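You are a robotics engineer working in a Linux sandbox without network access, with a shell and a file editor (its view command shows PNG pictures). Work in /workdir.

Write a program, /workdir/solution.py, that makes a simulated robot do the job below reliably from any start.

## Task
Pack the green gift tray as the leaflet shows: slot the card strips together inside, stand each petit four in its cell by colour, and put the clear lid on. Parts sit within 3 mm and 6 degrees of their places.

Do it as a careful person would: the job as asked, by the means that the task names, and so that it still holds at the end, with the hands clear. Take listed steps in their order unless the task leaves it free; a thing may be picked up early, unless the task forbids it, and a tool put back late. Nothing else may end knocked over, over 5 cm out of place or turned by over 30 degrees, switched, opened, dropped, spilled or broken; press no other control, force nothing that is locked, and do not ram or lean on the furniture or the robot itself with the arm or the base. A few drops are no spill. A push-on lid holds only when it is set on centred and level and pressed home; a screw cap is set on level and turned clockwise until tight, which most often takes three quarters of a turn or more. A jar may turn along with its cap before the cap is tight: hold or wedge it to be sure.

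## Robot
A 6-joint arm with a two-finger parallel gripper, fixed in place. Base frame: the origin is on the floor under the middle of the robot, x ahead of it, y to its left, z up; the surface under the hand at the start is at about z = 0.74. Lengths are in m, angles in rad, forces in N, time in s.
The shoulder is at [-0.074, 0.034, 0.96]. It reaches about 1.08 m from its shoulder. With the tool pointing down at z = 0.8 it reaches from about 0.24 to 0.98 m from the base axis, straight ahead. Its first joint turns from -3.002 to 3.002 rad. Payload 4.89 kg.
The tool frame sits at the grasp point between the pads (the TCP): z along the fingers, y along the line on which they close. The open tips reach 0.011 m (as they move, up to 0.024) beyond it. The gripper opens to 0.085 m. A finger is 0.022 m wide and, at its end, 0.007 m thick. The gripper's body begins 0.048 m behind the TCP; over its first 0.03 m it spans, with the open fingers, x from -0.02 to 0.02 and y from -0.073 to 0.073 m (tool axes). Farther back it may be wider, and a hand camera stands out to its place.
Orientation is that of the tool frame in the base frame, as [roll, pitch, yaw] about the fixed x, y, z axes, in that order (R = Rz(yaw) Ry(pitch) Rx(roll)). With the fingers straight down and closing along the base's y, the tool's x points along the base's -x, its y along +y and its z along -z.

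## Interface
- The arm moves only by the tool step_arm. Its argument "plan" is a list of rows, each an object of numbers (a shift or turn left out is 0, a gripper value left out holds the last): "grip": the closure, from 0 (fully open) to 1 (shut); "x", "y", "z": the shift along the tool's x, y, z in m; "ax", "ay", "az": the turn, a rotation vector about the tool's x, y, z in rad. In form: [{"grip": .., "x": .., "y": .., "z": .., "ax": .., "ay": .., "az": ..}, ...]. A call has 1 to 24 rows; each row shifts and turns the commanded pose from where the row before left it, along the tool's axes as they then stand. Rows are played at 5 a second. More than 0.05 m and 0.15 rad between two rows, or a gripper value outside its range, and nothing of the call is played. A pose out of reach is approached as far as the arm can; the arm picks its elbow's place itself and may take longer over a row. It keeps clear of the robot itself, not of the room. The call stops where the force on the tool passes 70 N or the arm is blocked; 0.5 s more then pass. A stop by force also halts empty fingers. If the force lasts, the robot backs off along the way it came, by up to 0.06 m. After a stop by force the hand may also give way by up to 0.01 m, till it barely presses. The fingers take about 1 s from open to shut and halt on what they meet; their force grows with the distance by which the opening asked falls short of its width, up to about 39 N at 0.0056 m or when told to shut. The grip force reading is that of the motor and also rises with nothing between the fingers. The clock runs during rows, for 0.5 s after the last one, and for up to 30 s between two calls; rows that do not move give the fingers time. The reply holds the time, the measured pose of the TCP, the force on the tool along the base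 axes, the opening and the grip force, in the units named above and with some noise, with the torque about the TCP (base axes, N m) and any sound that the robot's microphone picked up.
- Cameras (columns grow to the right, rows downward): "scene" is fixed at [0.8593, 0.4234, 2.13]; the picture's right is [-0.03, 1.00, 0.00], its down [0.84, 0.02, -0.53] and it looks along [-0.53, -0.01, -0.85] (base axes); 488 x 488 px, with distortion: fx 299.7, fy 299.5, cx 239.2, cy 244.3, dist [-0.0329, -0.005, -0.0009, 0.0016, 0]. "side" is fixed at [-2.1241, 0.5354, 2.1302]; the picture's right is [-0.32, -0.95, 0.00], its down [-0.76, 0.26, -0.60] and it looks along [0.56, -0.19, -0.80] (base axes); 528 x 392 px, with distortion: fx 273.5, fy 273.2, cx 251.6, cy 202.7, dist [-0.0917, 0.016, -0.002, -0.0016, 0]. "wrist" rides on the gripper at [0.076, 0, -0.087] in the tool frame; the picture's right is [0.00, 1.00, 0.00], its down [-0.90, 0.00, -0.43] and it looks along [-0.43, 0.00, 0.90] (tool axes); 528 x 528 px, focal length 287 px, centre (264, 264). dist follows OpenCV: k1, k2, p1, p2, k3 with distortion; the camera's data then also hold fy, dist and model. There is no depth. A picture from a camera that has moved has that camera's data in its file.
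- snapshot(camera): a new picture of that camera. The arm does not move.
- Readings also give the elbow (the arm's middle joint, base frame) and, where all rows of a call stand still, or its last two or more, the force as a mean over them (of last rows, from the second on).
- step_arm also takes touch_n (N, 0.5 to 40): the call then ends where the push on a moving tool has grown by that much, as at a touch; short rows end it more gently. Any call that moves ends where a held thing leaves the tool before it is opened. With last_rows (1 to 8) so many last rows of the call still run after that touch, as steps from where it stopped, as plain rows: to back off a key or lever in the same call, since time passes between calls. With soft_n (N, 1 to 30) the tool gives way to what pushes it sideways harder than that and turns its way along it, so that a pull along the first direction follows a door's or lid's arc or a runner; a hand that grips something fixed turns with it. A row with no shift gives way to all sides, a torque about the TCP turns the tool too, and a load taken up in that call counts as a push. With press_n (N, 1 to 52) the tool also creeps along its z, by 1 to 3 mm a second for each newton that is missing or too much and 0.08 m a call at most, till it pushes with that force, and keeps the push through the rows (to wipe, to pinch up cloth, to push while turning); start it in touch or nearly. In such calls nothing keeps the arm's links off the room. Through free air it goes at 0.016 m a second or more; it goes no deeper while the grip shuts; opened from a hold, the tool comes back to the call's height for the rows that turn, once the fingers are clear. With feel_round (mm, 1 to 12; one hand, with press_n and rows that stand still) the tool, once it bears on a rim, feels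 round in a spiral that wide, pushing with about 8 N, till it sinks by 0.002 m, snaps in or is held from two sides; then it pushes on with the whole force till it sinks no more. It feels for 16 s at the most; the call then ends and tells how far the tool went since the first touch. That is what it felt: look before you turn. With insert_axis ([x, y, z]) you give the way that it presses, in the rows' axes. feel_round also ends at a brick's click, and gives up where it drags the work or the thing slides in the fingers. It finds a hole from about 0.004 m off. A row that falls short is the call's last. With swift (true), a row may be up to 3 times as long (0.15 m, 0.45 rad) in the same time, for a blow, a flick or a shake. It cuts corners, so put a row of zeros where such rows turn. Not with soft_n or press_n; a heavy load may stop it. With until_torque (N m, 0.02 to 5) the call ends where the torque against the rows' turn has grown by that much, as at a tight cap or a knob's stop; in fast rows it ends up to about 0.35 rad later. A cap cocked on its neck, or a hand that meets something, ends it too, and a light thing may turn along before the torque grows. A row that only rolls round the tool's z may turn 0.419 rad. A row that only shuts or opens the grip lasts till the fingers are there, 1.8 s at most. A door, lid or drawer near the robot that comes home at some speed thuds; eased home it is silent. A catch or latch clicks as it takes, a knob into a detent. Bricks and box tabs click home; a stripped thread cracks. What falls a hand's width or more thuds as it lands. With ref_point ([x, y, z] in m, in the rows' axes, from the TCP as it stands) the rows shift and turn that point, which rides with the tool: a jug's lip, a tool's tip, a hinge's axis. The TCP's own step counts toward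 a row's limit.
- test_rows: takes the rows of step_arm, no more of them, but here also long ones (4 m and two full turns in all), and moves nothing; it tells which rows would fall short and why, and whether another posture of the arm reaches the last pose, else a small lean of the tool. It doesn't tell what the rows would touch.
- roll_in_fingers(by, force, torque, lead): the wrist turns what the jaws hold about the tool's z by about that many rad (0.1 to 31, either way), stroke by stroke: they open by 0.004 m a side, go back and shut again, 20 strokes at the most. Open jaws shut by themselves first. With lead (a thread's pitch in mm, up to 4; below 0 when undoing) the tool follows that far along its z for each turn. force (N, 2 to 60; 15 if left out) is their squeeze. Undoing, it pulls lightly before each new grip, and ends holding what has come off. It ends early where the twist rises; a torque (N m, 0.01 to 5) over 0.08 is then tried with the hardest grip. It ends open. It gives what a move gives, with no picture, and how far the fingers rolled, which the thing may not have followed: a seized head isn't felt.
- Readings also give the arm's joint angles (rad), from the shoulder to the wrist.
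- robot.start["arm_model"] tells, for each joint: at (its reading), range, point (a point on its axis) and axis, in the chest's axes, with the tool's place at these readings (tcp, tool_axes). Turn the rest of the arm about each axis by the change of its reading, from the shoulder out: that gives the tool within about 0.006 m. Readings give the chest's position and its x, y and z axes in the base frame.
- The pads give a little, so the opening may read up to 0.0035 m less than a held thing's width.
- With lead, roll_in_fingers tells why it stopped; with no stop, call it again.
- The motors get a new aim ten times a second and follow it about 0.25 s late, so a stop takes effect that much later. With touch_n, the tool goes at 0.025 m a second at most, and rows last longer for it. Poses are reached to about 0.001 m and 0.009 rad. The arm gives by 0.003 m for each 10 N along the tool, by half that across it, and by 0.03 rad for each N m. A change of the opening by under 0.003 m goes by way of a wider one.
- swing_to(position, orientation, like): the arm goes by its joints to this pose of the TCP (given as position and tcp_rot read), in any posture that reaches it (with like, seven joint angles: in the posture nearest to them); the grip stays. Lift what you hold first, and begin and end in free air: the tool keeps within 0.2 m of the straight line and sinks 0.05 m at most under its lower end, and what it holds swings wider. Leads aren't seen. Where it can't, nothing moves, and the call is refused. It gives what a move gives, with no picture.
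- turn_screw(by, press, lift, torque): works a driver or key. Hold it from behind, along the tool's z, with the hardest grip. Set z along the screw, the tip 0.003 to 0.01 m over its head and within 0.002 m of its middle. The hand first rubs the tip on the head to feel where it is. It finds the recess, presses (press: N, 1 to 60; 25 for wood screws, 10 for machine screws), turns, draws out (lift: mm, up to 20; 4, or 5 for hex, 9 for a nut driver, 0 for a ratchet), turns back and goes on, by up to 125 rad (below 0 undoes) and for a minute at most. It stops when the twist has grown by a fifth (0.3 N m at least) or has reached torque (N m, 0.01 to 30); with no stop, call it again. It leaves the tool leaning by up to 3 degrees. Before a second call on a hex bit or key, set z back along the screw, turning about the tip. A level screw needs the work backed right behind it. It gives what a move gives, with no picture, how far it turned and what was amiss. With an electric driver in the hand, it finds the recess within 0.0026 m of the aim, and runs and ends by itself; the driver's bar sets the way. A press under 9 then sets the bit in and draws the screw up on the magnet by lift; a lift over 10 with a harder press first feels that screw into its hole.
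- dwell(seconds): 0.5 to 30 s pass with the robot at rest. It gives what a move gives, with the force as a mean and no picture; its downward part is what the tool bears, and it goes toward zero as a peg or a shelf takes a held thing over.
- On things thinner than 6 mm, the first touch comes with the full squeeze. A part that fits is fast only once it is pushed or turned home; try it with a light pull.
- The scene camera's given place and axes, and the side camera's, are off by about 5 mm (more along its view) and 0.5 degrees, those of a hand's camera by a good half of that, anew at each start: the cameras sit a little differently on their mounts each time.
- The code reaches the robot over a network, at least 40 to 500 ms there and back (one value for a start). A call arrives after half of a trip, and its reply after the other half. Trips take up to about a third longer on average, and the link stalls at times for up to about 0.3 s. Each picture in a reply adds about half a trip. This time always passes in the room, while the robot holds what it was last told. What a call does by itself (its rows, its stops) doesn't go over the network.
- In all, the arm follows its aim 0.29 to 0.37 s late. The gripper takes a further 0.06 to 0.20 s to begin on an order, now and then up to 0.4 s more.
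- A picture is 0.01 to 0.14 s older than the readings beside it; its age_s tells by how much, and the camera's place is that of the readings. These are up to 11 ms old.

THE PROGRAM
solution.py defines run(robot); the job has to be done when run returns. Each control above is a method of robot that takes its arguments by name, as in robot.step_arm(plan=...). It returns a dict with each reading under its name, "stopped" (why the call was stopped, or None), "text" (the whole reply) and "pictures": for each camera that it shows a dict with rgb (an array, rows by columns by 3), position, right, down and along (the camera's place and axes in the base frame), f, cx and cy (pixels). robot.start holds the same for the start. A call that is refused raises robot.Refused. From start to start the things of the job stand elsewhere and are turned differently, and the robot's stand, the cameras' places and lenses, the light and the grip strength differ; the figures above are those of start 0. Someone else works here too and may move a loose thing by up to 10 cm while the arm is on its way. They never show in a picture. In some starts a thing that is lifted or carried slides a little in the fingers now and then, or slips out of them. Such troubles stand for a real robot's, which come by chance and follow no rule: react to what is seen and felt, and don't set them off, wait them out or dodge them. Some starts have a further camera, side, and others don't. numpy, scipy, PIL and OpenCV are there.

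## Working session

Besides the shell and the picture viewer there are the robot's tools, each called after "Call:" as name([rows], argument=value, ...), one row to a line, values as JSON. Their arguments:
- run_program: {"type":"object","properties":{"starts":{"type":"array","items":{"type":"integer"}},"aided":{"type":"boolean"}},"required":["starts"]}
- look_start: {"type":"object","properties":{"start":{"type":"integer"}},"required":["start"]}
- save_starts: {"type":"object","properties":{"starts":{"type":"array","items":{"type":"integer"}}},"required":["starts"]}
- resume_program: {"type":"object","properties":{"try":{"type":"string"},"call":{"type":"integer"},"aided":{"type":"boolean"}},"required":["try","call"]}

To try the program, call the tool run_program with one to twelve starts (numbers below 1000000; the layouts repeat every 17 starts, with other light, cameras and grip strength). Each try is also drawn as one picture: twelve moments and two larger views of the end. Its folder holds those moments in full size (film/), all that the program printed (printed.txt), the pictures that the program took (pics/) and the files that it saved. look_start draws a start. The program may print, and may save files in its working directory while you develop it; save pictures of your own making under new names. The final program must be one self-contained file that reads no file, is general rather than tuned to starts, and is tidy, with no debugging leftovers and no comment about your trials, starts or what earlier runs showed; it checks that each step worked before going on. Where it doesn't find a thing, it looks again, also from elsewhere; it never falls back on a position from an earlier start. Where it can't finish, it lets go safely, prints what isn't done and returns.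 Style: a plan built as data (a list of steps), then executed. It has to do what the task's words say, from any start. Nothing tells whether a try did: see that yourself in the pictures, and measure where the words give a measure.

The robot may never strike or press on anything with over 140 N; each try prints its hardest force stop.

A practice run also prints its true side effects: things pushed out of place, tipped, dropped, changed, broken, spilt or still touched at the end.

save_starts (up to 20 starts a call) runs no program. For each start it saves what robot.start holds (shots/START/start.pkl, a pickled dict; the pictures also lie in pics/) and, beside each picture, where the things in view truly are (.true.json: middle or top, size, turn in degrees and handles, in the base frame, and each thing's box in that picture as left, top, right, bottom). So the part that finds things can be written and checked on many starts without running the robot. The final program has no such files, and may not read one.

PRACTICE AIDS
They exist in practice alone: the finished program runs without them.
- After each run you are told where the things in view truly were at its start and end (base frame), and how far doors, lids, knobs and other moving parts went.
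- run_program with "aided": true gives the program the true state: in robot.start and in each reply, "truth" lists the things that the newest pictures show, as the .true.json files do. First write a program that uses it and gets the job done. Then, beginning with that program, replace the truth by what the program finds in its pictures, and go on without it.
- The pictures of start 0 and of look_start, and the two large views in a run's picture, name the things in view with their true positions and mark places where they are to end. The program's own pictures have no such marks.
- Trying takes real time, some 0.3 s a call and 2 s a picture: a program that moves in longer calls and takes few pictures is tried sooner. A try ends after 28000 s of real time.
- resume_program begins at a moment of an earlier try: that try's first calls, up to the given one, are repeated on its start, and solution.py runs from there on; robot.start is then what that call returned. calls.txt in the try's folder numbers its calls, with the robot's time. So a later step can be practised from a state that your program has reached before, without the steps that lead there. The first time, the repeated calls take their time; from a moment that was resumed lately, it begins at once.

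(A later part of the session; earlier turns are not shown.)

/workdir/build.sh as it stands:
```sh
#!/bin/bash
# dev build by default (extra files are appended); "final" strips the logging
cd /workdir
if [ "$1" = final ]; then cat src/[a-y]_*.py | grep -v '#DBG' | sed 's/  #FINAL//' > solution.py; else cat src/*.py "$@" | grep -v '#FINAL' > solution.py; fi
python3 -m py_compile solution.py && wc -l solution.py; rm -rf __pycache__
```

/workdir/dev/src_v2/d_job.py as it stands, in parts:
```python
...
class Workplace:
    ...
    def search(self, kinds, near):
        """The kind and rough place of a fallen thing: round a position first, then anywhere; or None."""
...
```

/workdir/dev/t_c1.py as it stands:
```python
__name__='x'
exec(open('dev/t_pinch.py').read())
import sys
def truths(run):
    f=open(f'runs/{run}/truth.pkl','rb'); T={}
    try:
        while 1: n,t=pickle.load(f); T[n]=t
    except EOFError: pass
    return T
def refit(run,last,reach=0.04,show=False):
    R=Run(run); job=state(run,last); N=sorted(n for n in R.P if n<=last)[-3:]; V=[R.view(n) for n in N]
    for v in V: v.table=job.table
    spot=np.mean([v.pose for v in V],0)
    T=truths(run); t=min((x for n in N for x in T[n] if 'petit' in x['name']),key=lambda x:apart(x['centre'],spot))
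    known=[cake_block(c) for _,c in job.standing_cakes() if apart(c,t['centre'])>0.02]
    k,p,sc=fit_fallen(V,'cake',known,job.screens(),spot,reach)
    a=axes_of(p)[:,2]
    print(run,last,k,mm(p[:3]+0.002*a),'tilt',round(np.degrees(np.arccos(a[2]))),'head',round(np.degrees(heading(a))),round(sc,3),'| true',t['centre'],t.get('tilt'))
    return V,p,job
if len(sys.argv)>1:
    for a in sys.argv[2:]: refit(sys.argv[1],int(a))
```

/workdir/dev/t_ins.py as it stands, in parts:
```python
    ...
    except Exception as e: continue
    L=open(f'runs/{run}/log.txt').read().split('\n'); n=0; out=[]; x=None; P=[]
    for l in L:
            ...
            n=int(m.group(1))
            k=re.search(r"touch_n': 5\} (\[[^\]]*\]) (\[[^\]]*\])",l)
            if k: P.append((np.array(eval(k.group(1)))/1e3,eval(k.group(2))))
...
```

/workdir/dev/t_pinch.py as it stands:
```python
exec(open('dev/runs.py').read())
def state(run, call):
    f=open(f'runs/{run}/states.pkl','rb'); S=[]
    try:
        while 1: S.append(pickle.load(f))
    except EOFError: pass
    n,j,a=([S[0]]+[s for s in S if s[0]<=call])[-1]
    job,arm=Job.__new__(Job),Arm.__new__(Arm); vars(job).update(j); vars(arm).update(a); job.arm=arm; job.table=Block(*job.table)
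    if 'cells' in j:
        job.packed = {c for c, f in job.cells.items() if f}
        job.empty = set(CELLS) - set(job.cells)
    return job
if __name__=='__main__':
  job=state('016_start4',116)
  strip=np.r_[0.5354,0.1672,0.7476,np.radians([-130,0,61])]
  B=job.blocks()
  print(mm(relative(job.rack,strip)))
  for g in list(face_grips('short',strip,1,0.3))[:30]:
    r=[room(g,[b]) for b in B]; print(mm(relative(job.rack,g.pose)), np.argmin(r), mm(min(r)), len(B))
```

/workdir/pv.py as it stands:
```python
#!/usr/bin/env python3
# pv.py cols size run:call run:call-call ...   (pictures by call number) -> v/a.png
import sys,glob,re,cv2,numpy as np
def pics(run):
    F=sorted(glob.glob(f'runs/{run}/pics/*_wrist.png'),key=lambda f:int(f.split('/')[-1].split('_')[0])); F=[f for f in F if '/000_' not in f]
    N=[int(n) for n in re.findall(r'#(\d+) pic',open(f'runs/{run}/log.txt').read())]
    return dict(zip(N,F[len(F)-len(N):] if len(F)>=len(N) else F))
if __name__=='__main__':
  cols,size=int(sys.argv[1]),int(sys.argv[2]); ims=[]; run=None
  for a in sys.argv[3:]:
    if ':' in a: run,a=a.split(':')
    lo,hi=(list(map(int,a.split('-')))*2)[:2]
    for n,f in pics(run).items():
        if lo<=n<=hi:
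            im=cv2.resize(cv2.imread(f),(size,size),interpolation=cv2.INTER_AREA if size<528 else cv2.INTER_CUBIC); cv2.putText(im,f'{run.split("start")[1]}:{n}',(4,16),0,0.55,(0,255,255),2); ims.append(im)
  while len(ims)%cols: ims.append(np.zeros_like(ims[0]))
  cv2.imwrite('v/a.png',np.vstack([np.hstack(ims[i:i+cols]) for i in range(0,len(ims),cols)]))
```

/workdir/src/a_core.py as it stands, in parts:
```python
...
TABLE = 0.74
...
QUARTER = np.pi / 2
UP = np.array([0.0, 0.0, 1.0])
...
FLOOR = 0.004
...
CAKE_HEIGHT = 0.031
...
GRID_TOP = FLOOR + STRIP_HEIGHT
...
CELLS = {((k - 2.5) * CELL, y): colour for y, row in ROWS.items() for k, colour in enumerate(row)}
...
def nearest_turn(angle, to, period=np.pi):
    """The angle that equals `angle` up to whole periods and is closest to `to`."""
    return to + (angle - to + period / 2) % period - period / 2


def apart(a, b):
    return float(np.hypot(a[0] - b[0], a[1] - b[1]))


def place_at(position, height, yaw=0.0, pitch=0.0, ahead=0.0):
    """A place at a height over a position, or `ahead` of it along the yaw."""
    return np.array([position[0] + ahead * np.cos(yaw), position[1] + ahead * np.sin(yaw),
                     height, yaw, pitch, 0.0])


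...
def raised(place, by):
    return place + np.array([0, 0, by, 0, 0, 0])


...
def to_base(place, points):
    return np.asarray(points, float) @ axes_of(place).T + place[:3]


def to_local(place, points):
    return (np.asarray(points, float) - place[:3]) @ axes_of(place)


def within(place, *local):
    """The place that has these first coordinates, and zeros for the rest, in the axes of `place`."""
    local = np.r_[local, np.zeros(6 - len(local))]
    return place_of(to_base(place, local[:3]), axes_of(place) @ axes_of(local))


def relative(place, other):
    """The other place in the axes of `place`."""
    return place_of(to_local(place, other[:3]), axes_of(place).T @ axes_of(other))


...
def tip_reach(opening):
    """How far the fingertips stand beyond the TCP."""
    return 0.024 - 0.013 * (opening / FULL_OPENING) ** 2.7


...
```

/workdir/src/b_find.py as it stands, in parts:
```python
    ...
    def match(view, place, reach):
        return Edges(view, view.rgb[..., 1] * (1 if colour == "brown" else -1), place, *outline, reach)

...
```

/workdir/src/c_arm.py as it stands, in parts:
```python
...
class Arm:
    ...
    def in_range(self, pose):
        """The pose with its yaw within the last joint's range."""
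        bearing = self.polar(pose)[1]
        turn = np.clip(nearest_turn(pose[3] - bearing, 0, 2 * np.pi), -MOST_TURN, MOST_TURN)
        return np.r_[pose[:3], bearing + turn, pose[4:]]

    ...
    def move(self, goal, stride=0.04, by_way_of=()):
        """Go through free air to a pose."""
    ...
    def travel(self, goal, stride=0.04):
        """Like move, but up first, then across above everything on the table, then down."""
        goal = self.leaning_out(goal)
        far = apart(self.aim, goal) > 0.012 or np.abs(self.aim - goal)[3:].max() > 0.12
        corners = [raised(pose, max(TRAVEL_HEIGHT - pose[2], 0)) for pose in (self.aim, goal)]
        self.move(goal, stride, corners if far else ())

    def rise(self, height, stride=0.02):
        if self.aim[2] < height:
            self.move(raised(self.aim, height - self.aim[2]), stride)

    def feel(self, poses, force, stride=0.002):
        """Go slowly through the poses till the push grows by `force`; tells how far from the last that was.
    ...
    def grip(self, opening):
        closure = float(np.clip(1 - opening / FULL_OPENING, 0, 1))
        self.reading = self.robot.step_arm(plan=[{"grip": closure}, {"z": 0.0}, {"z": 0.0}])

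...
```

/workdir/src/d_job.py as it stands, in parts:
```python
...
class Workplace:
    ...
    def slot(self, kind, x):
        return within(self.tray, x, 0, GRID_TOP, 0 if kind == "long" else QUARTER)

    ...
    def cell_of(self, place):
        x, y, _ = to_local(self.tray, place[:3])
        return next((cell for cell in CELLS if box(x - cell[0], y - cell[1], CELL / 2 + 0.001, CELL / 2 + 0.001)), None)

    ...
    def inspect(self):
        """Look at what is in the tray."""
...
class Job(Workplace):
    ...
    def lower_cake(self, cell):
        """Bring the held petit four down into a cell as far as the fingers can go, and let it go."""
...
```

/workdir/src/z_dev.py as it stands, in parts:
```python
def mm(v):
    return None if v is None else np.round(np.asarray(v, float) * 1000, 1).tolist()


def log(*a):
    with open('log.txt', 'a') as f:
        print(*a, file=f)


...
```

```bash
cd /workdir && cat rs.py | head -20; ./rs.py 043_start2 71; cat > dev/x_exp.py <<'EOF'
def STOP(job): return True
def PRELUDE(job):
    arm = job.arm; arm.aim = arm.pose; r = arm.robot
    def T():
        t = r.snapshot(camera='wrist')['truth']
        log('TRUTH', [(x['name'][:5], x['centre'], x.get('yaw', x.get('turn')), x.get('tilt')) for x in t if ('strip' in x['name'] or 'gift tray' in x['name']) and x['centre'][1] > 0.5])
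    T()
    arm.grip(0.012); arm.move(raised(arm.aim, 0.05), 0.01); T()
    s = job.slot('short', -0.048)
    for turn in (0, np.pi):
        arm.travel(place_at(s, 0.83, job.tray[3] + turn, ahead=0.0)); T()
EOF
./build.sh dev/resume.py dev/x_exp.py
```

```text
#!/usr/bin/env python3
# rs.py RUN CALL -> dev/resume.py holding the state kept at that call
import sys,pickle,base64
f=open(f'runs/{sys.argv[1]}/states.pkl','rb'); S={}
while True:
    try: s=pickle.load(f); S.setdefault(s[0],s)
    except EOFError: break
if len(sys.argv)<3: print(list(S))
else: open('dev/resume.py','w').write('RESUME = %r\n'%base64.b64encode(pickle.dumps(S[int(sys.argv[2])])))
1920 solution.py
```

Call:
resume_program(try="043_start2", call=87, aided=true)

```text
start 2: the program ran to its end; ended at 193 s after 12 calls; force stops 0; side effects: none; picture: runs/044_start2/film.png
truly, at the start (base frame, m): green gift tray middle [0.544, 0.58, 0.752], turned -63.0 degrees; long card strip middle [0.752, 0.293, 0.759], turned 53.0 degrees; short card strip middle [0.61, 0.312, 0.759], turned 53.0 degrees; short card strip middle [0.642, 0.288, 0.759], turned 53.0 degrees; short card strip middle [0.674, 0.264, 0.759], turned 53.0 degrees; short card strip middle [0.694, 0.424, 0.759], turned 53.0 degrees; short card strip middle [0.726, 0.4, 0.759], turned 53.0 degrees; brown chocolate petit four middle [0.033, 0.747, 0.757], turned -119.0 degrees; pink raspberry petit four middle [0.136, 0.651, 0.757], turned -118.0 degrees; green pistachio petit four middle [0.237, 0.633, 0.761], turned -45.0 degrees; brown chocolate petit four middle [0.194, 0.76, 0.761], turned -45.0 degrees; pink raspberry petit four middle [0.237, 0.718, 0.761], turned -45.0 degrees; green pistachio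 petit four middle [0.279, 0.675, 0.761], turned -45.0 degrees; green pistachio petit four middle [0.322, 0.718, 0.761], turned -45.0 degrees; pink raspberry petit four middle [0.279, 0.76, 0.761], turned -45.0 degrees; brown chocolate petit four middle [0.121, 0.946, 0.757], turned -17.0 degrees
truly, at the end (base frame, m): green gift tray middle [0.547, 0.581, 0.752], turned -65.0 degrees; long card strip middle [0.548, 0.58, 0.757], turned -65.0 degrees; short card strip middle [0.506, 0.668, 0.757], turned 26.0 degrees; short card strip middle [0.527, 0.623, 0.764], turned 26.0 degrees; short card strip middle [0.694, 0.424, 0.759], turned 53.0 degrees; short card strip middle [0.726, 0.4, 0.759], turned 53.0 degrees; brown chocolate petit four middle [0.033, 0.747, 0.757], turned -119.0 degrees; pink raspberry petit four middle [0.136, 0.651, 0.757], turned -118.0 degrees; green pistachio petit four middle [0.237, 0.633, 0.761], turned -45.0 degrees; brown chocolate petit four middle [0.194, 0.76, 0.761], turned -45.0 degrees; pink raspberry petit four middle [0.237, 0.718, 0.761], turned -45.0 degrees; green pistachio petit four middle [0.279, 0.675, 0.761], turned -45.0 degrees; green pistachio petit four middle [0.322, 0.718, 0.761], turned -45.0 degrees; pink raspberry petit four middle [0.279, 0.76, 0.761], turned -45.0 degrees; brown chocolate petit four middle [0.121, 0.946, 0.757], turned -17.0 degrees; green pistachio petit four middle [0.352, 0.768, 0.761], turned 129.0 degrees
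tries {}
```

```bash
cd /workdir && grep TRUTH runs/044_start2/log.txt | cut -c1-300; ./pv.py 2 700 044_start2:1-200
```

```text
TRUTH [('green', [0.547, 0.581, 0.752], -65.0, 0), ('long ', [0.548, 0.58, 0.757], -65.0, 1), ('short', [0.506, 0.667, 0.757], 26.0, 1), ('short', [0.527, 0.623, 0.765], 26.0, 9)]
TRUTH [('green', [0.547, 0.581, 0.752], -65.0, 0), ('long ', [0.548, 0.58, 0.757], -65.0, 0), ('short', [0.506, 0.668, 0.757], 26.0, 0), ('short', [0.527, 0.623, 0.764], 26.0, 8)]
TRUTH [('green', [0.547, 0.581, 0.752], -65.0, 0), ('long ', [0.548, 0.58, 0.757], -65.0, 0), ('short', [0.506, 0.668, 0.757], 26.0, 0), ('short', [0.527, 0.623, 0.764], 26.0, 8)]
TRUTH [('green', [0.547, 0.581, 0.752], -65.0, 0), ('long ', [0.548, 0.58, 0.757], -65.0, 0), ('short', [0.506, 0.668, 0.757], 26.0, 0), ('short', [0.527, 0.623, 0.764], 26.0, 8)]
```

View /workdir/v/a.png

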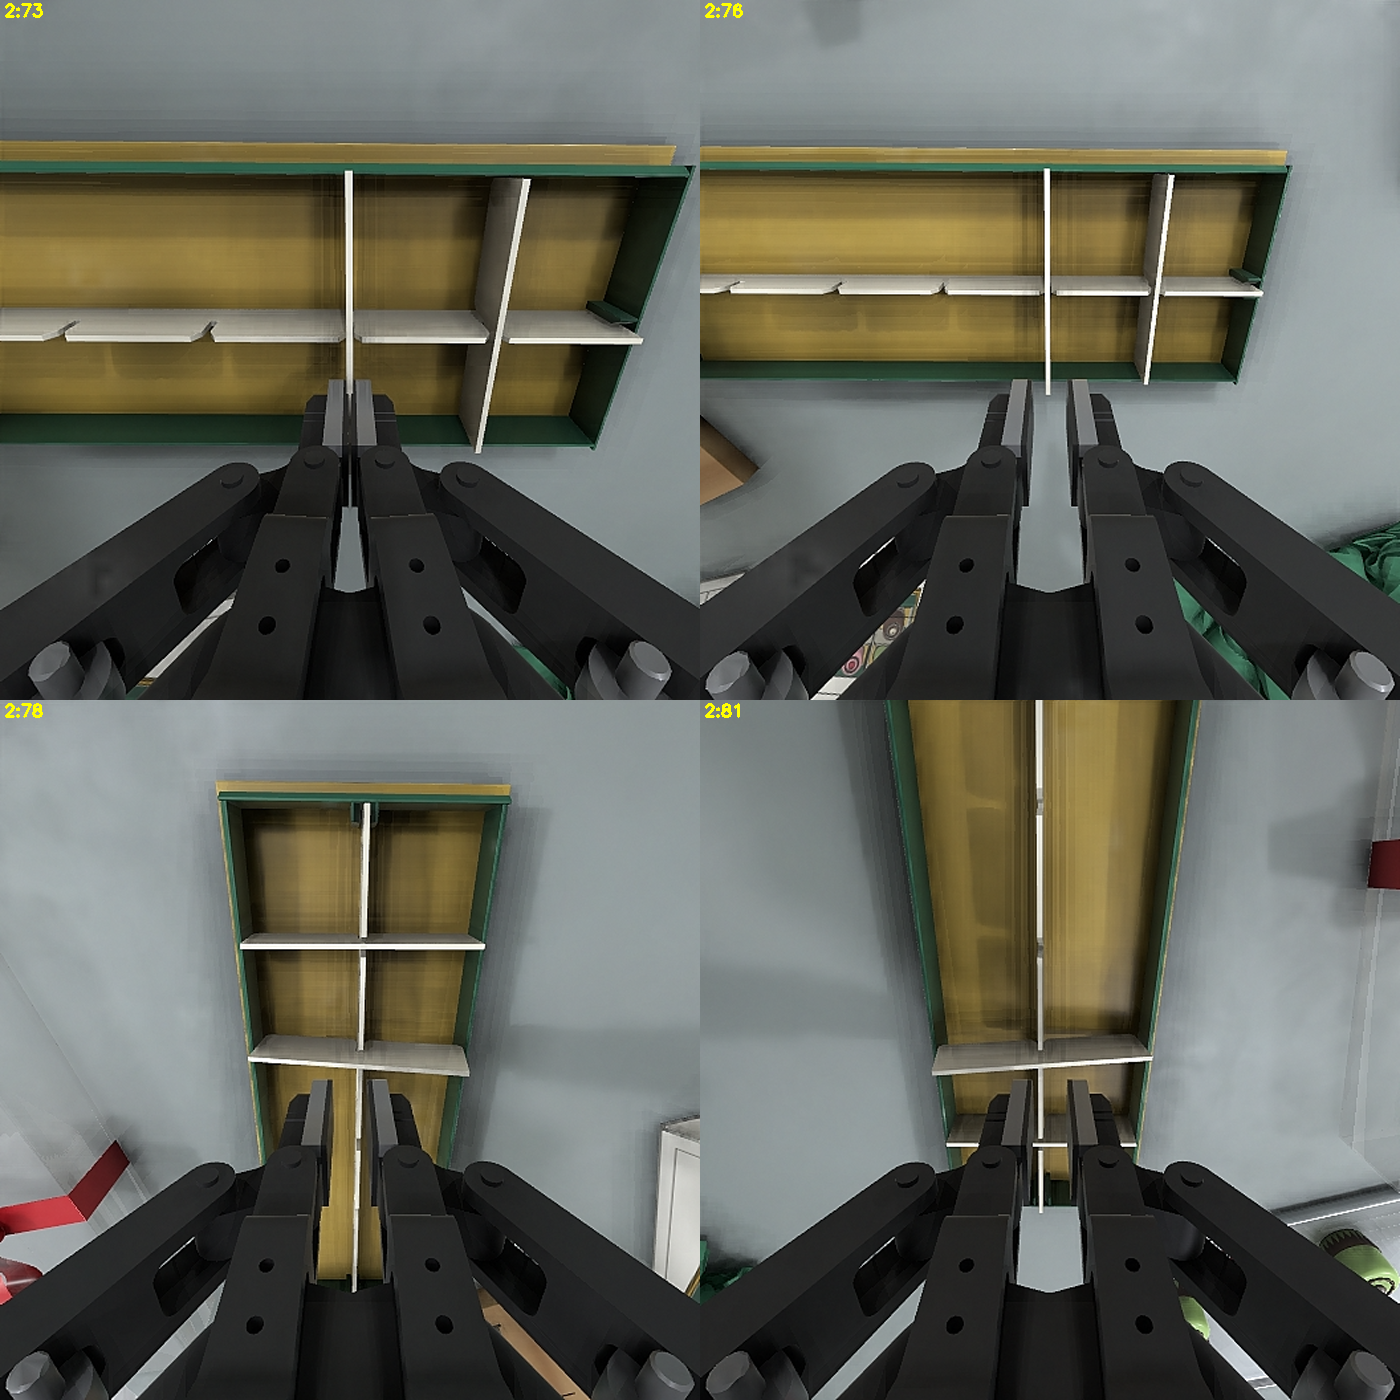

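```bash
cd /workdir; cat > dev/t_takes.py <<'EOF'
import sys; A=sys.argv[1:]; sys.argv=sys.argv[:1]
exec(open('dev/t_c1.py').read())
for run in A:
    T=truths(run); L=open(f'runs/{run}/log.txt').read().split('\n'); n=0; fit=None
    for i,l in enumerate(L):
        m=re.match(r'  #(\d+) ',l)
        if m: n=int(m.group(1))
        if l.startswith('fit 3'): fit=l
        if l.startswith('ring'): fit=None
        k=re.match(r'take (brown|pink|green) (\[[^\]]*\]) ([\d.]+) left (.*)',l)
        if k and fit:
            job=state(run,n); pose=np.array(eval(k.group(2)))/1e3; tips=to_base(pose,-tip_reach(0.032)*UP)
            if job.cell_of(tips) is None: continue
            t=[x for m_ in sorted(q for q in T if q<=n)[-3:] for x in T[m_]]
            c=min((x for x in t if 'petit' in x['name']),key=lambda x:apart(x['centre'],tips))
            tr=[x for x in t if 'gift tray' in x['name']][-1]; tray=place_at(tr['centre'],TABLE,job.tray[3])
            f=np.array(eval(re.search(r'\[[^\]]*\]',fit).group(0)))/1e3
            tw=[(round(to_local(tray,x['centre'])[0]*1e3),round(np.degrees(nearest_turn(np.radians(x['yaw'] if 'yaw' in x else x['turn'])-tray[3]-QUARTER,0)))) for x in t[-25:] if 'short' in x['name'] and abs(to_local(tray,x['centre'])[0]-to_local(tray,tips)[0])<0.04]
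            after=[re.sub(r'.* w ([\d.-]+) .*',r'\1',x) if x.startswith('  #') else x[8:30] for x in L[i+1:i+6] if x.startswith(('  #','TROUBLE')) and 'pic' not in x]
            R=lambda p: np.round(to_local(tray,p)*1e3).astype(int).tolist()
            print(run[9:],n,k.group(1),'true',R(c['centre']),c.get('tilt'),'fit',R(f),'tips',R(tips),np.degrees(relative(tray,pose)[3:]).round().astype(int).tolist(),k.group(3),'left',k.group(4),sorted(set(tw)),after[:4])
EOF
python3 dev/t_takes.py 043_start10 043_start12
```

```text
10 198 brown true [-18, 25, 21] 0 fit [-17, 25, 20] tips [-17, 32, 26] [0, 0, 0] 0.042 left 5.8 [(-48, 1), (0, 0)] ['the fingers met someth', '0.0418', '0.0418']
10 267 brown true [-17, 30, 21] 0 fit [-16, 30, 20] tips [-17, 30, 27] [178, 0, 0] 0.038 left 0.0 [(-48, 1), (0, 0)] ['0.0313', '0.0313', '0.0313', '0.0313']
10 362 pink true [-136, -40, 41] 0 fit [-136, -41, 40] tips [-136, -41, 47] [130, 0, 0] 0.044 left 0.0 [] ['0.0313', '0.0313', '0.0313', '0.0313']
10 442 pink true [-73, 26, 21] 0 fit [-74, 27, 20] tips [-74, 32, 26] [0, 0, 0] 0.042 left 0.0 [(-95, 1), (-48, 1)] ['0.0321', '0.0321', '0.0321', '0.0321']
10 520 green true [-73, -24, 20] 91 fit [-74, -25, 20] tips [-74, -25, 31] [178, 0, -2] 0.043 left 0.0 [(-96, 0), (-48, 3)] ['0.0313', '0.0313', '0.0313', '0.0313']
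10 684 brown true [73, -23, 21] 0 fit [40, -28, 21] tips [40, -31, 26] [0, 0, 0] 0.042 left 4.5 [(0, 0), (49, 15)] ['the fingers met someth', '0.0422', '0.0422']
12 193 brown true [-114, 30, 20] 91 fit [-116, 30, 19] tips [-116, 31, 24] [0, 0, 0] 0.042 left 1.2 [(-95, -17)] ['0.0288', '0.0', 'stopped in row 7: the ', '0.0']
12 231 brown true [-113, 34, 20] 91 fit [-115, 34, 18] tips [-115, 33, 24] [0, 0, 0] 0.042 left 1.0 [(-96, -18)] ['0.0291', '0.0001', 'stopped in row 7: the ', '0.0001']
12 269 brown true [-114, 32, 20] 91 fit [-116, 33, 19] tips [-116, 32, 24] [0, 0, 0] 0.042 left 0.0 [(-96, -18)] ['0.0292', '0.0237', '0.0', 'stopped in row 6: the ']
12 308 brown true [-108, 22, 20] 91 fit [-109, 21, 17] tips [-109, 32, 24] [0, 0, 0] 0.042 left 7.5 [(-96, -19)] ['the fingers met someth', '0.0423', '0.0423']
12 419 brown true [-116, 24, 20] 91 fit [-117, 25, 20] tips [-117, 25, 31] [101, 0, 0] 0.035 left 0.6 [(-96, -1)] ['0.0312', '0.0312', '0.0312', '0.0312']
12 533 pink true [26, 28, 20] 91 fit [23, 29, 20] tips [23, 32, 24] [0, 0, 0] 0.042 left 0.0 [(-1, 0), (47, -1)] ['0.0305', '0.03', '0.0292', '0.0292']
12 671 green true [24, 24, 21] 0 fit [128, -25, 24] tips [128, -31, 24] [0, 0, 0] 0.042 left 0.0 [(96, -1)] ['0.0322', '0.0322', '0.0322', '0.0322']
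12 752 green true [-120, 27, 21] 0 fit [-126, 21, 20] tips [-126, 32, 24] [0, 0, 0] 0.042 left 9.2 [(-97, 0)] ['the fingers met someth', '0.0426', '0.0426']
12 829 pink true [77, 32, 20] 91 fit [80, 32, 20] tips [80, 32, 24] [0, 0, 0] 0.042 left 0.0 [(48, 0), (96, -7)] ['0.0266', '0.0267', '0.0267', '0.0267']
12 916 brown true [-118, -22, 21] 0 fit [-117, -21, 20] tips [-117, -32, 26] [0, 0, 0] 0.042 left 8.5 [(-97, 0)] ['the fingers met someth', '0.0427', '0.0427']
12 968 brown true [-118, -22, 21] 0 fit [-117, -21, 20] tips [-117, -31, 26] [0, 0, 0] 0.042 left 0.0 [(-97, 0)] ['0.0316', '0.0316', '0.044', '0.044']
12 1014 green true [-120, 26, 21] 0 fit [-118, 22, 22] tips [-118, 32, 24] [0, 0, 0] 0.042 left 8.4 [(-97, 0)] ['the fingers met someth', '0.0417', '0.0417']
12 1063 green true [-120, 27, 21] 0 fit [-129, 16, 14] tips [-129, 32, 24] [0, 0, 0] 0.042 left 14.8 [(-97, 0)] ['the fingers met someth', '0.0426', '0.0426']
12 1118 brown true [72, -25, 21] 0 fit [25, -22, 20] tips [25, -31, 26] [0, 0, 0] 0.042 left 0.0 [(-1, 0), (47, 0)] ['0.0311', '0.0311', '0.043', '0.0003']
12 1155 brown true [-24, -24, 21] 0 fit [6, -26, 24] tips [12, -24, 34] [21, 0, 0] 0.044 left 0.0 [(-1, -13), (48, 0)] ['0.0293', '0.0293', '0.0293', '0.0293']
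```

```bash
cd /workdir && awk '/^  #684 /,/^  #697 /' runs/043_start10/log.txt | grep -v "^fit_tray\|^fit_rack\|^  cell" | cut -c1-210; ./pv.py 2 700 043_start10:686-693
```

```text
  #684 t1537.9 n3 {'touch_n': 2.5} [338.9, 507.5, 792.1] [3.141, 0.002, 2.171] F [0.3, -0.8, 0.3] T [0.0, 0.01, 0.01] w 0.0422 0.1 stopped in row 3: the force on the tool changed by as much as was asked; the co
take brown [340.5, 508.6, 789.1, -959.4, 0.0, 0.0] 0.042 left 4.5
TROUBLE the fingers met something on the way down
==== tidy
  #685 t1539.7 n5  [337.9, 506.8, 848.8] [3.141, 0.002, 2.171] F [0.4, 0.4, -0.4] T [0.01, -0.03, -0.01] w 0.0422 0.0 mean force: [0.01, -0.29, 0.41]
  #686 t1543.5 n15  [341.7, 560.0, 929.7] [-3.138, 0.002, -2.541] F [-0.2, -0.2, 1.3] T [-0.01, -0.02, 0.0] w 0.0422 0.1 mean force: [0.01, 0.04, 0.03]
  #687 pic
tray [-0.0, -0.3, 0.4]
inspect [-1.4, 4.0, 43.4, -8.4, 250.1, -10.1] packed 5 other [(2, 1), (3, 0)]
==== slot in the short strip at 48 mm
  #688 t1545.6 n3  [341.7, 559.9, 929.7] [-3.138, 0.002, -2.541] F [0.2, -0.5, -0.7] T [-0.01, 0.0, 0.03] w 0.0344 0.1 mean force: [-0.11, 0.03, -0.13]
  #689 t1547.8 n7  [327.3, 490.8, 812.2] [-3.138, 0.002, -2.541] F [-0.6, 0.2, 0.1] T [0.02, 0.01, 0.02] w 0.0344 0.0 mean force: [0.27, 0.7, -0.2]
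  #690 t1550.4 n11 {'touch_n': 2} [328.4, 489.8, 797.6] [-3.14, 0.002, -2.541] F [0.4, -0.4, 0.7] T [0.0, 0.0, 0.02] w 0.0344 0.1 stopped in row 10: the force on the tool changed by as much as was asked; the co
  #691 t1552.8 n8  [346.4, 554.1, 928.4] [-3.138, 0.002, -2.541] F [0.4, -0.6, -0.2] T [0.01, 0.0, 0.0] w 0.0344 0.1 mean force: [-0.24, 0.14, 0.51]
  #692 pic
tray [0.1, 0.2, -0.9]
inspect [-0.5, 5.0, 44.3, -3.2, 250.4, -9.5] packed 5 other [(2, 1), (3, 0)]
==== slot in the short strip at 48 mm
  #693 t1554.7 n3  [346.4, 554.1, 928.4] [-3.138, 0.002, -2.541] F [0.8, 0.5, 0.6] T [-0.03, 0.01, 0.0] w 0.0344 0.0 mean force: [-0.15, -0.04, 0.19]
  #694 t1556.9 n7  [328.9, 488.3, 810.1] [-3.138, 0.002, -2.541] F [-0.4, -0.1, -0.7] T [0.04, -0.01, -0.02] w 0.0344 0.2 mean force: [0.15, 0.49, -0.49]
  #695 t1559.3 n11 {'touch_n': 2} [327.8, 490.1, 796.6] [-3.14, 0.002, -2.541] F [-0.4, 0.6, 0.6] T [0.04, 0.0, -0.01] w 0.0344 0.1 stopped in row 9: the force on the tool changed by as much as was asked; the c
  #696 t1561.8 n8  [346.5, 559.9, 929.9] [-3.138, 0.002, -2.541] F [0.2, 0.4, 0.2] T [-0.01, -0.03, 0.01] w 0.0344 0.0 mean force: [0.04, 0.37, 0.46]
  #697 pic
```

View /workdir/v/a.png

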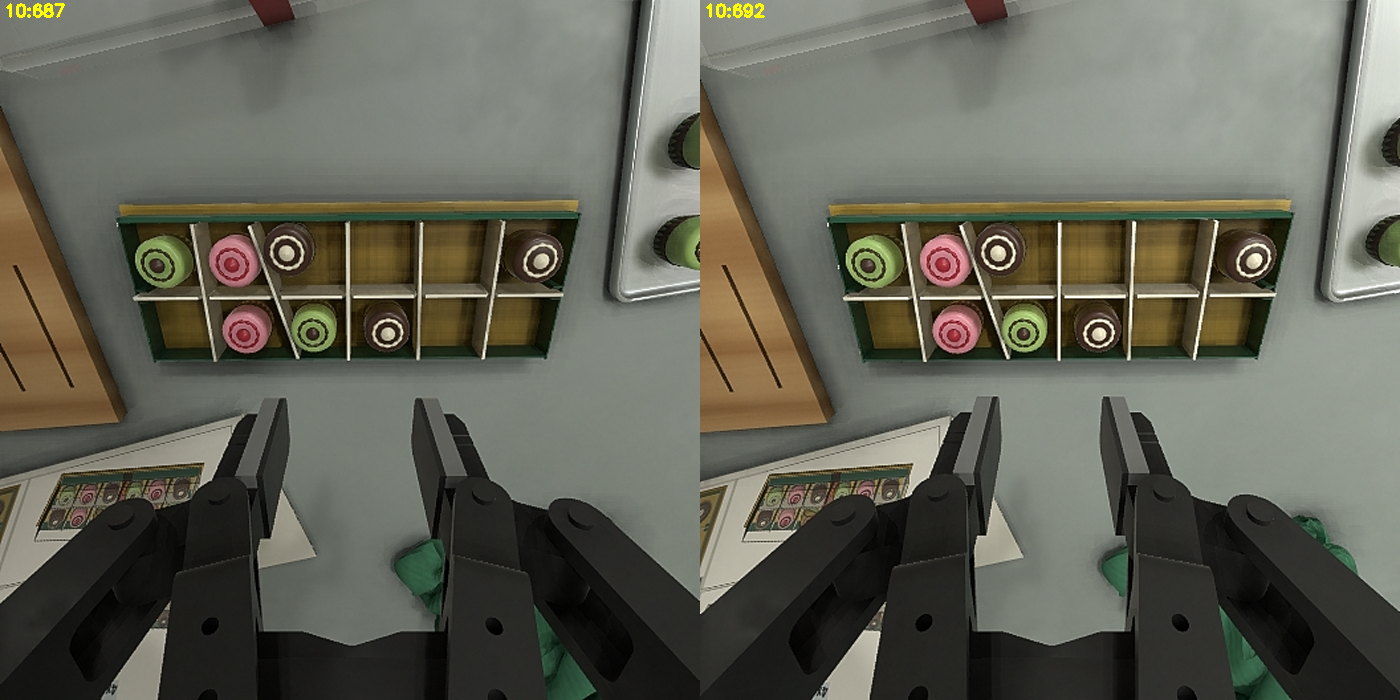

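```bash
cd /workdir && ./rs.py 013_start37 361; cat > dev/x_exp.py <<'EOF'
def STOP(job): return True
def PRELUDE(job):
    arm = job.arm; r = arm.robot
    job.inspect()
    cells = sorted(CELLS)
    for cell, (h, turn, close) in zip(cells, [(0.001, QUARTER, 0), (0.001, 0, 0), (0.0018, QUARTER, 0), (0.0018, 0, 0), (0.0026, 0, 0), (0.0026, QUARTER, 0), (0.0018, QUARTER, 0.0275), (0.0026, QUARTER, 0.0275), (0.0033, QUARTER, 0)]):
        try:
            top = within(job.tray, *cell, FLOOR + CAKE_HEIGHT, turn)
            pose = arm.in_range(within(job.tray, *cell, GRID_TOP + h + tip_reach(0.031), turn))
            arm.grip(0.04); arm.travel(raised(pose, 0.025)); left = arm.feel([pose], 2.5, 0.002)
            z = arm.pose[2] - tip_reach(0.031)
            arm.grip(close); w0 = arm.opening; f = arm.reading['grasp_force']
            job.held = CELLS[cell], relative(top, arm.pose)
            arm.move(raised(arm.aim, 0.03), 0.005); w1 = arm.opening
            arm.travel(raised(job.rack, 0.11), 0.03); w2 = arm.opening
            job.lower_cake(cell)
            log('EXP', mm(h), turn, close, 'tips', mm(z), 'left', left, w0, f, w1, w2)
        except Trouble as e:
            log('EXP', mm(h), turn, close, 'tips', mm(z), 'left', left, w0, f, 'TROUBLE', e); job.held = None; arm.rise(0.85)
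    job.inspect()
EOF
./build.sh dev/resume.py dev/x_exp.py
```

```text
1929 solution.pyTraceback (most recent call last):
  File "/workdir/./rs.py", line 4, in <module>
    f=open(f'runs/{sys.argv[1]}/states.pkl','rb'); S={}
FileNotFoundError: [Errno 2] No such file or directory: 'runs/013_start37/states.pkl'
```

Call:
resume_program(try="013_start37", call=361, aided=true)

```text
start 37: the program ran to its end; ended at 854 s after 91 calls; force stops 0; side effects: none; picture: runs/045_start37/film.png
truly, at the start (base frame, m): green gift tray middle [0.417, 0.418, 0.752], turned -43.0 degrees; long card strip middle [0.675, 0.165, 0.759], turned 57.0 degrees; short card strip middle [0.532, 0.174, 0.759], turned 57.0 degrees; short card strip middle [0.566, 0.152, 0.759], turned 57.0 degrees; short card strip middle [0.599, 0.131, 0.759], turned 57.0 degrees; short card strip middle [0.609, 0.292, 0.759], turned 57.0 degrees; short card strip middle [0.642, 0.27, 0.759], turned 57.0 degrees; brown chocolate petit four middle [0.081, 0.576, 0.761], turned -45.0 degrees; pink raspberry petit four middle [0.073, 0.491, 0.757], turned 73.0 degrees; green pistachio petit four middle [0.123, 0.446, 0.757], turned -60.0 degrees; brown chocolate petit four middle [0.068, 0.701, 0.757], turned 101.0 degrees; pink raspberry petit four middle [0.166, 0.576, 0.761], turned -45.0 degrees; green pistachio petit four middle [0.18, 0.509, 0.761], turned 167.0 degrees; green pistachio petit four middle [0.251, 0.576, 0.761], turned -45.0 degrees; pink raspberry petit four middle [0.209, 0.619, 0.761], turned -45.0 degrees; brown chocolate petit four middle [0.166, 0.661, 0.761], turned -45.0 degrees
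truly, at the end (base frame, m): green gift tray middle [0.421, 0.418, 0.752], turned -43.0 degrees; long card strip middle [0.422, 0.418, 0.757], turned -43.0 degrees; short card strip middle [0.351, 0.483, 0.757], turned 47.0 degrees; short card strip middle [0.387, 0.451, 0.757], turned 47.0 degrees; short card strip middle [0.422, 0.418, 0.757], turned 47.0 degrees; short card strip middle [0.457, 0.385, 0.757], turned 47.0 degrees; short card strip middle [0.492, 0.353, 0.757], turned 47.0 degrees; brown chocolate petit four middle [0.418, 0.453, 0.761], turned -88.0 degrees; pink raspberry petit four middle [0.385, 0.485, 0.761], turned 32.0 degrees; green pistachio petit four middle [0.35, 0.519, 0.761], turned -90.0 degrees; brown chocolate petit four middle [0.316, 0.483, 0.761], turned 62.0 degrees; pink raspberry petit four middle [0.491, 0.387, 0.761], turned -79.0 degrees; green pistachio petit four middle [0.454, 0.421, 0.761], turned 137.0 degrees; green pistachio petit four middle [0.388, 0.416, 0.761], turned -66.0 degrees; pink raspberry petit four middle [0.352, 0.452, 0.761], turned -77.0 degrees; brown chocolate petit four middle [0.525, 0.354, 0.761], turned -80.0 degrees
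tries {}
```

```bash
cd /workdir && grep "^EXP\|^inspect\|^in hand\|^lower\|^  cell" runs/045_start37/log.txt | cut -c1-170
```

```text
  cell 0 1 [('green', 1.9)] 0.0
  cell 1 1 [('pink', 1.7)] 0.0
  cell 0 0 [('brown', 2.4)] 0.0
  cell 1 0 [('pink', 2.1)] 0.0
  cell 4 0 [('pink', 1.4)] 0.0
inspect [0.2, -1.0] packed 10 other [(0, 0), (1, 0)]
in hand 1 [0.9, 0.5, 1.3, 0.1, -55.4, -0.0] 1.0
lower 0.0 drop 4.9
EXP 1.0 1.5707963267948966 0 tips 769.8 left 0.0 0.031 21.0 0.031 0.031
EXP 1.0 0 0 tips 770.3 left 0.0 0.0288 20.9 TROUBLE stopped in row 5: the held thing left the tool; the commanded pose is now the measured one
EXP 1.8 1.5707963267948966 0 tips 771.6 left 0.0 0.0001 11.5 TROUBLE stopped in row 4: the held thing left the tool; the commanded pose is now the measured one
EXP 1.8 0 0 tips 772.6 left 0.0 0.0001 11.2 TROUBLE stopped in row 4: the held thing left the tool; the commanded pose is now the measured one
EXP 2.6 0 0 tips 773.6 left 0.0 0.0001 11.0 TROUBLE stopped in row 4: the held thing left the tool; the commanded pose is now the measured one
EXP 2.6 1.5707963267948966 0 tips 773.2 left 0.0 0.0001 11.0 TROUBLE stopped in row 4: the held thing left the tool; the commanded pose is now the measured one
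in hand 0 None 0.2638888888888889
lower 2.0 drop 0.0
EXP 1.8 1.5707963267948966 0.0275 tips 773.0 left 0.0 0.0278 0.3 0.0278 0.0278
in hand 0 None 0.0
lower 0.2 drop 0.0
EXP 2.6 1.5707963267948966 0.0275 tips 773.0 left 0.0 0.028 0.4 0.028 0.028
EXP 3.3 1.5707963267948966 0 tips 774.6 left 0.0 0.0 11.0 TROUBLE stopped in row 4: the held thing left the tool; the commanded pose is now the measured one
  cell 0 1 [('green', 3.7)] 0.0
  cell 1 1 [('pink', 2.0)] 0.0
  cell 2 1 [('brown', 3.7)] 0.0
  cell 3 1 [('green', 2.6)] 0.06
  cell 0 0 [('brown', 3.6)] 0.0
  cell 1 0 [('pink', 4.0)] 0.0
  cell 3 0 [('brown', 4.1)] 0.0
  cell 4 0 [('pink', 2.2)] 0.0
inspect [0.3, -1.3] packed 4 other [(0, 1), (1, 1), (2, 1), (3, 1), (0, 0), (1, 0), (3, 0), (4, 0)]
```

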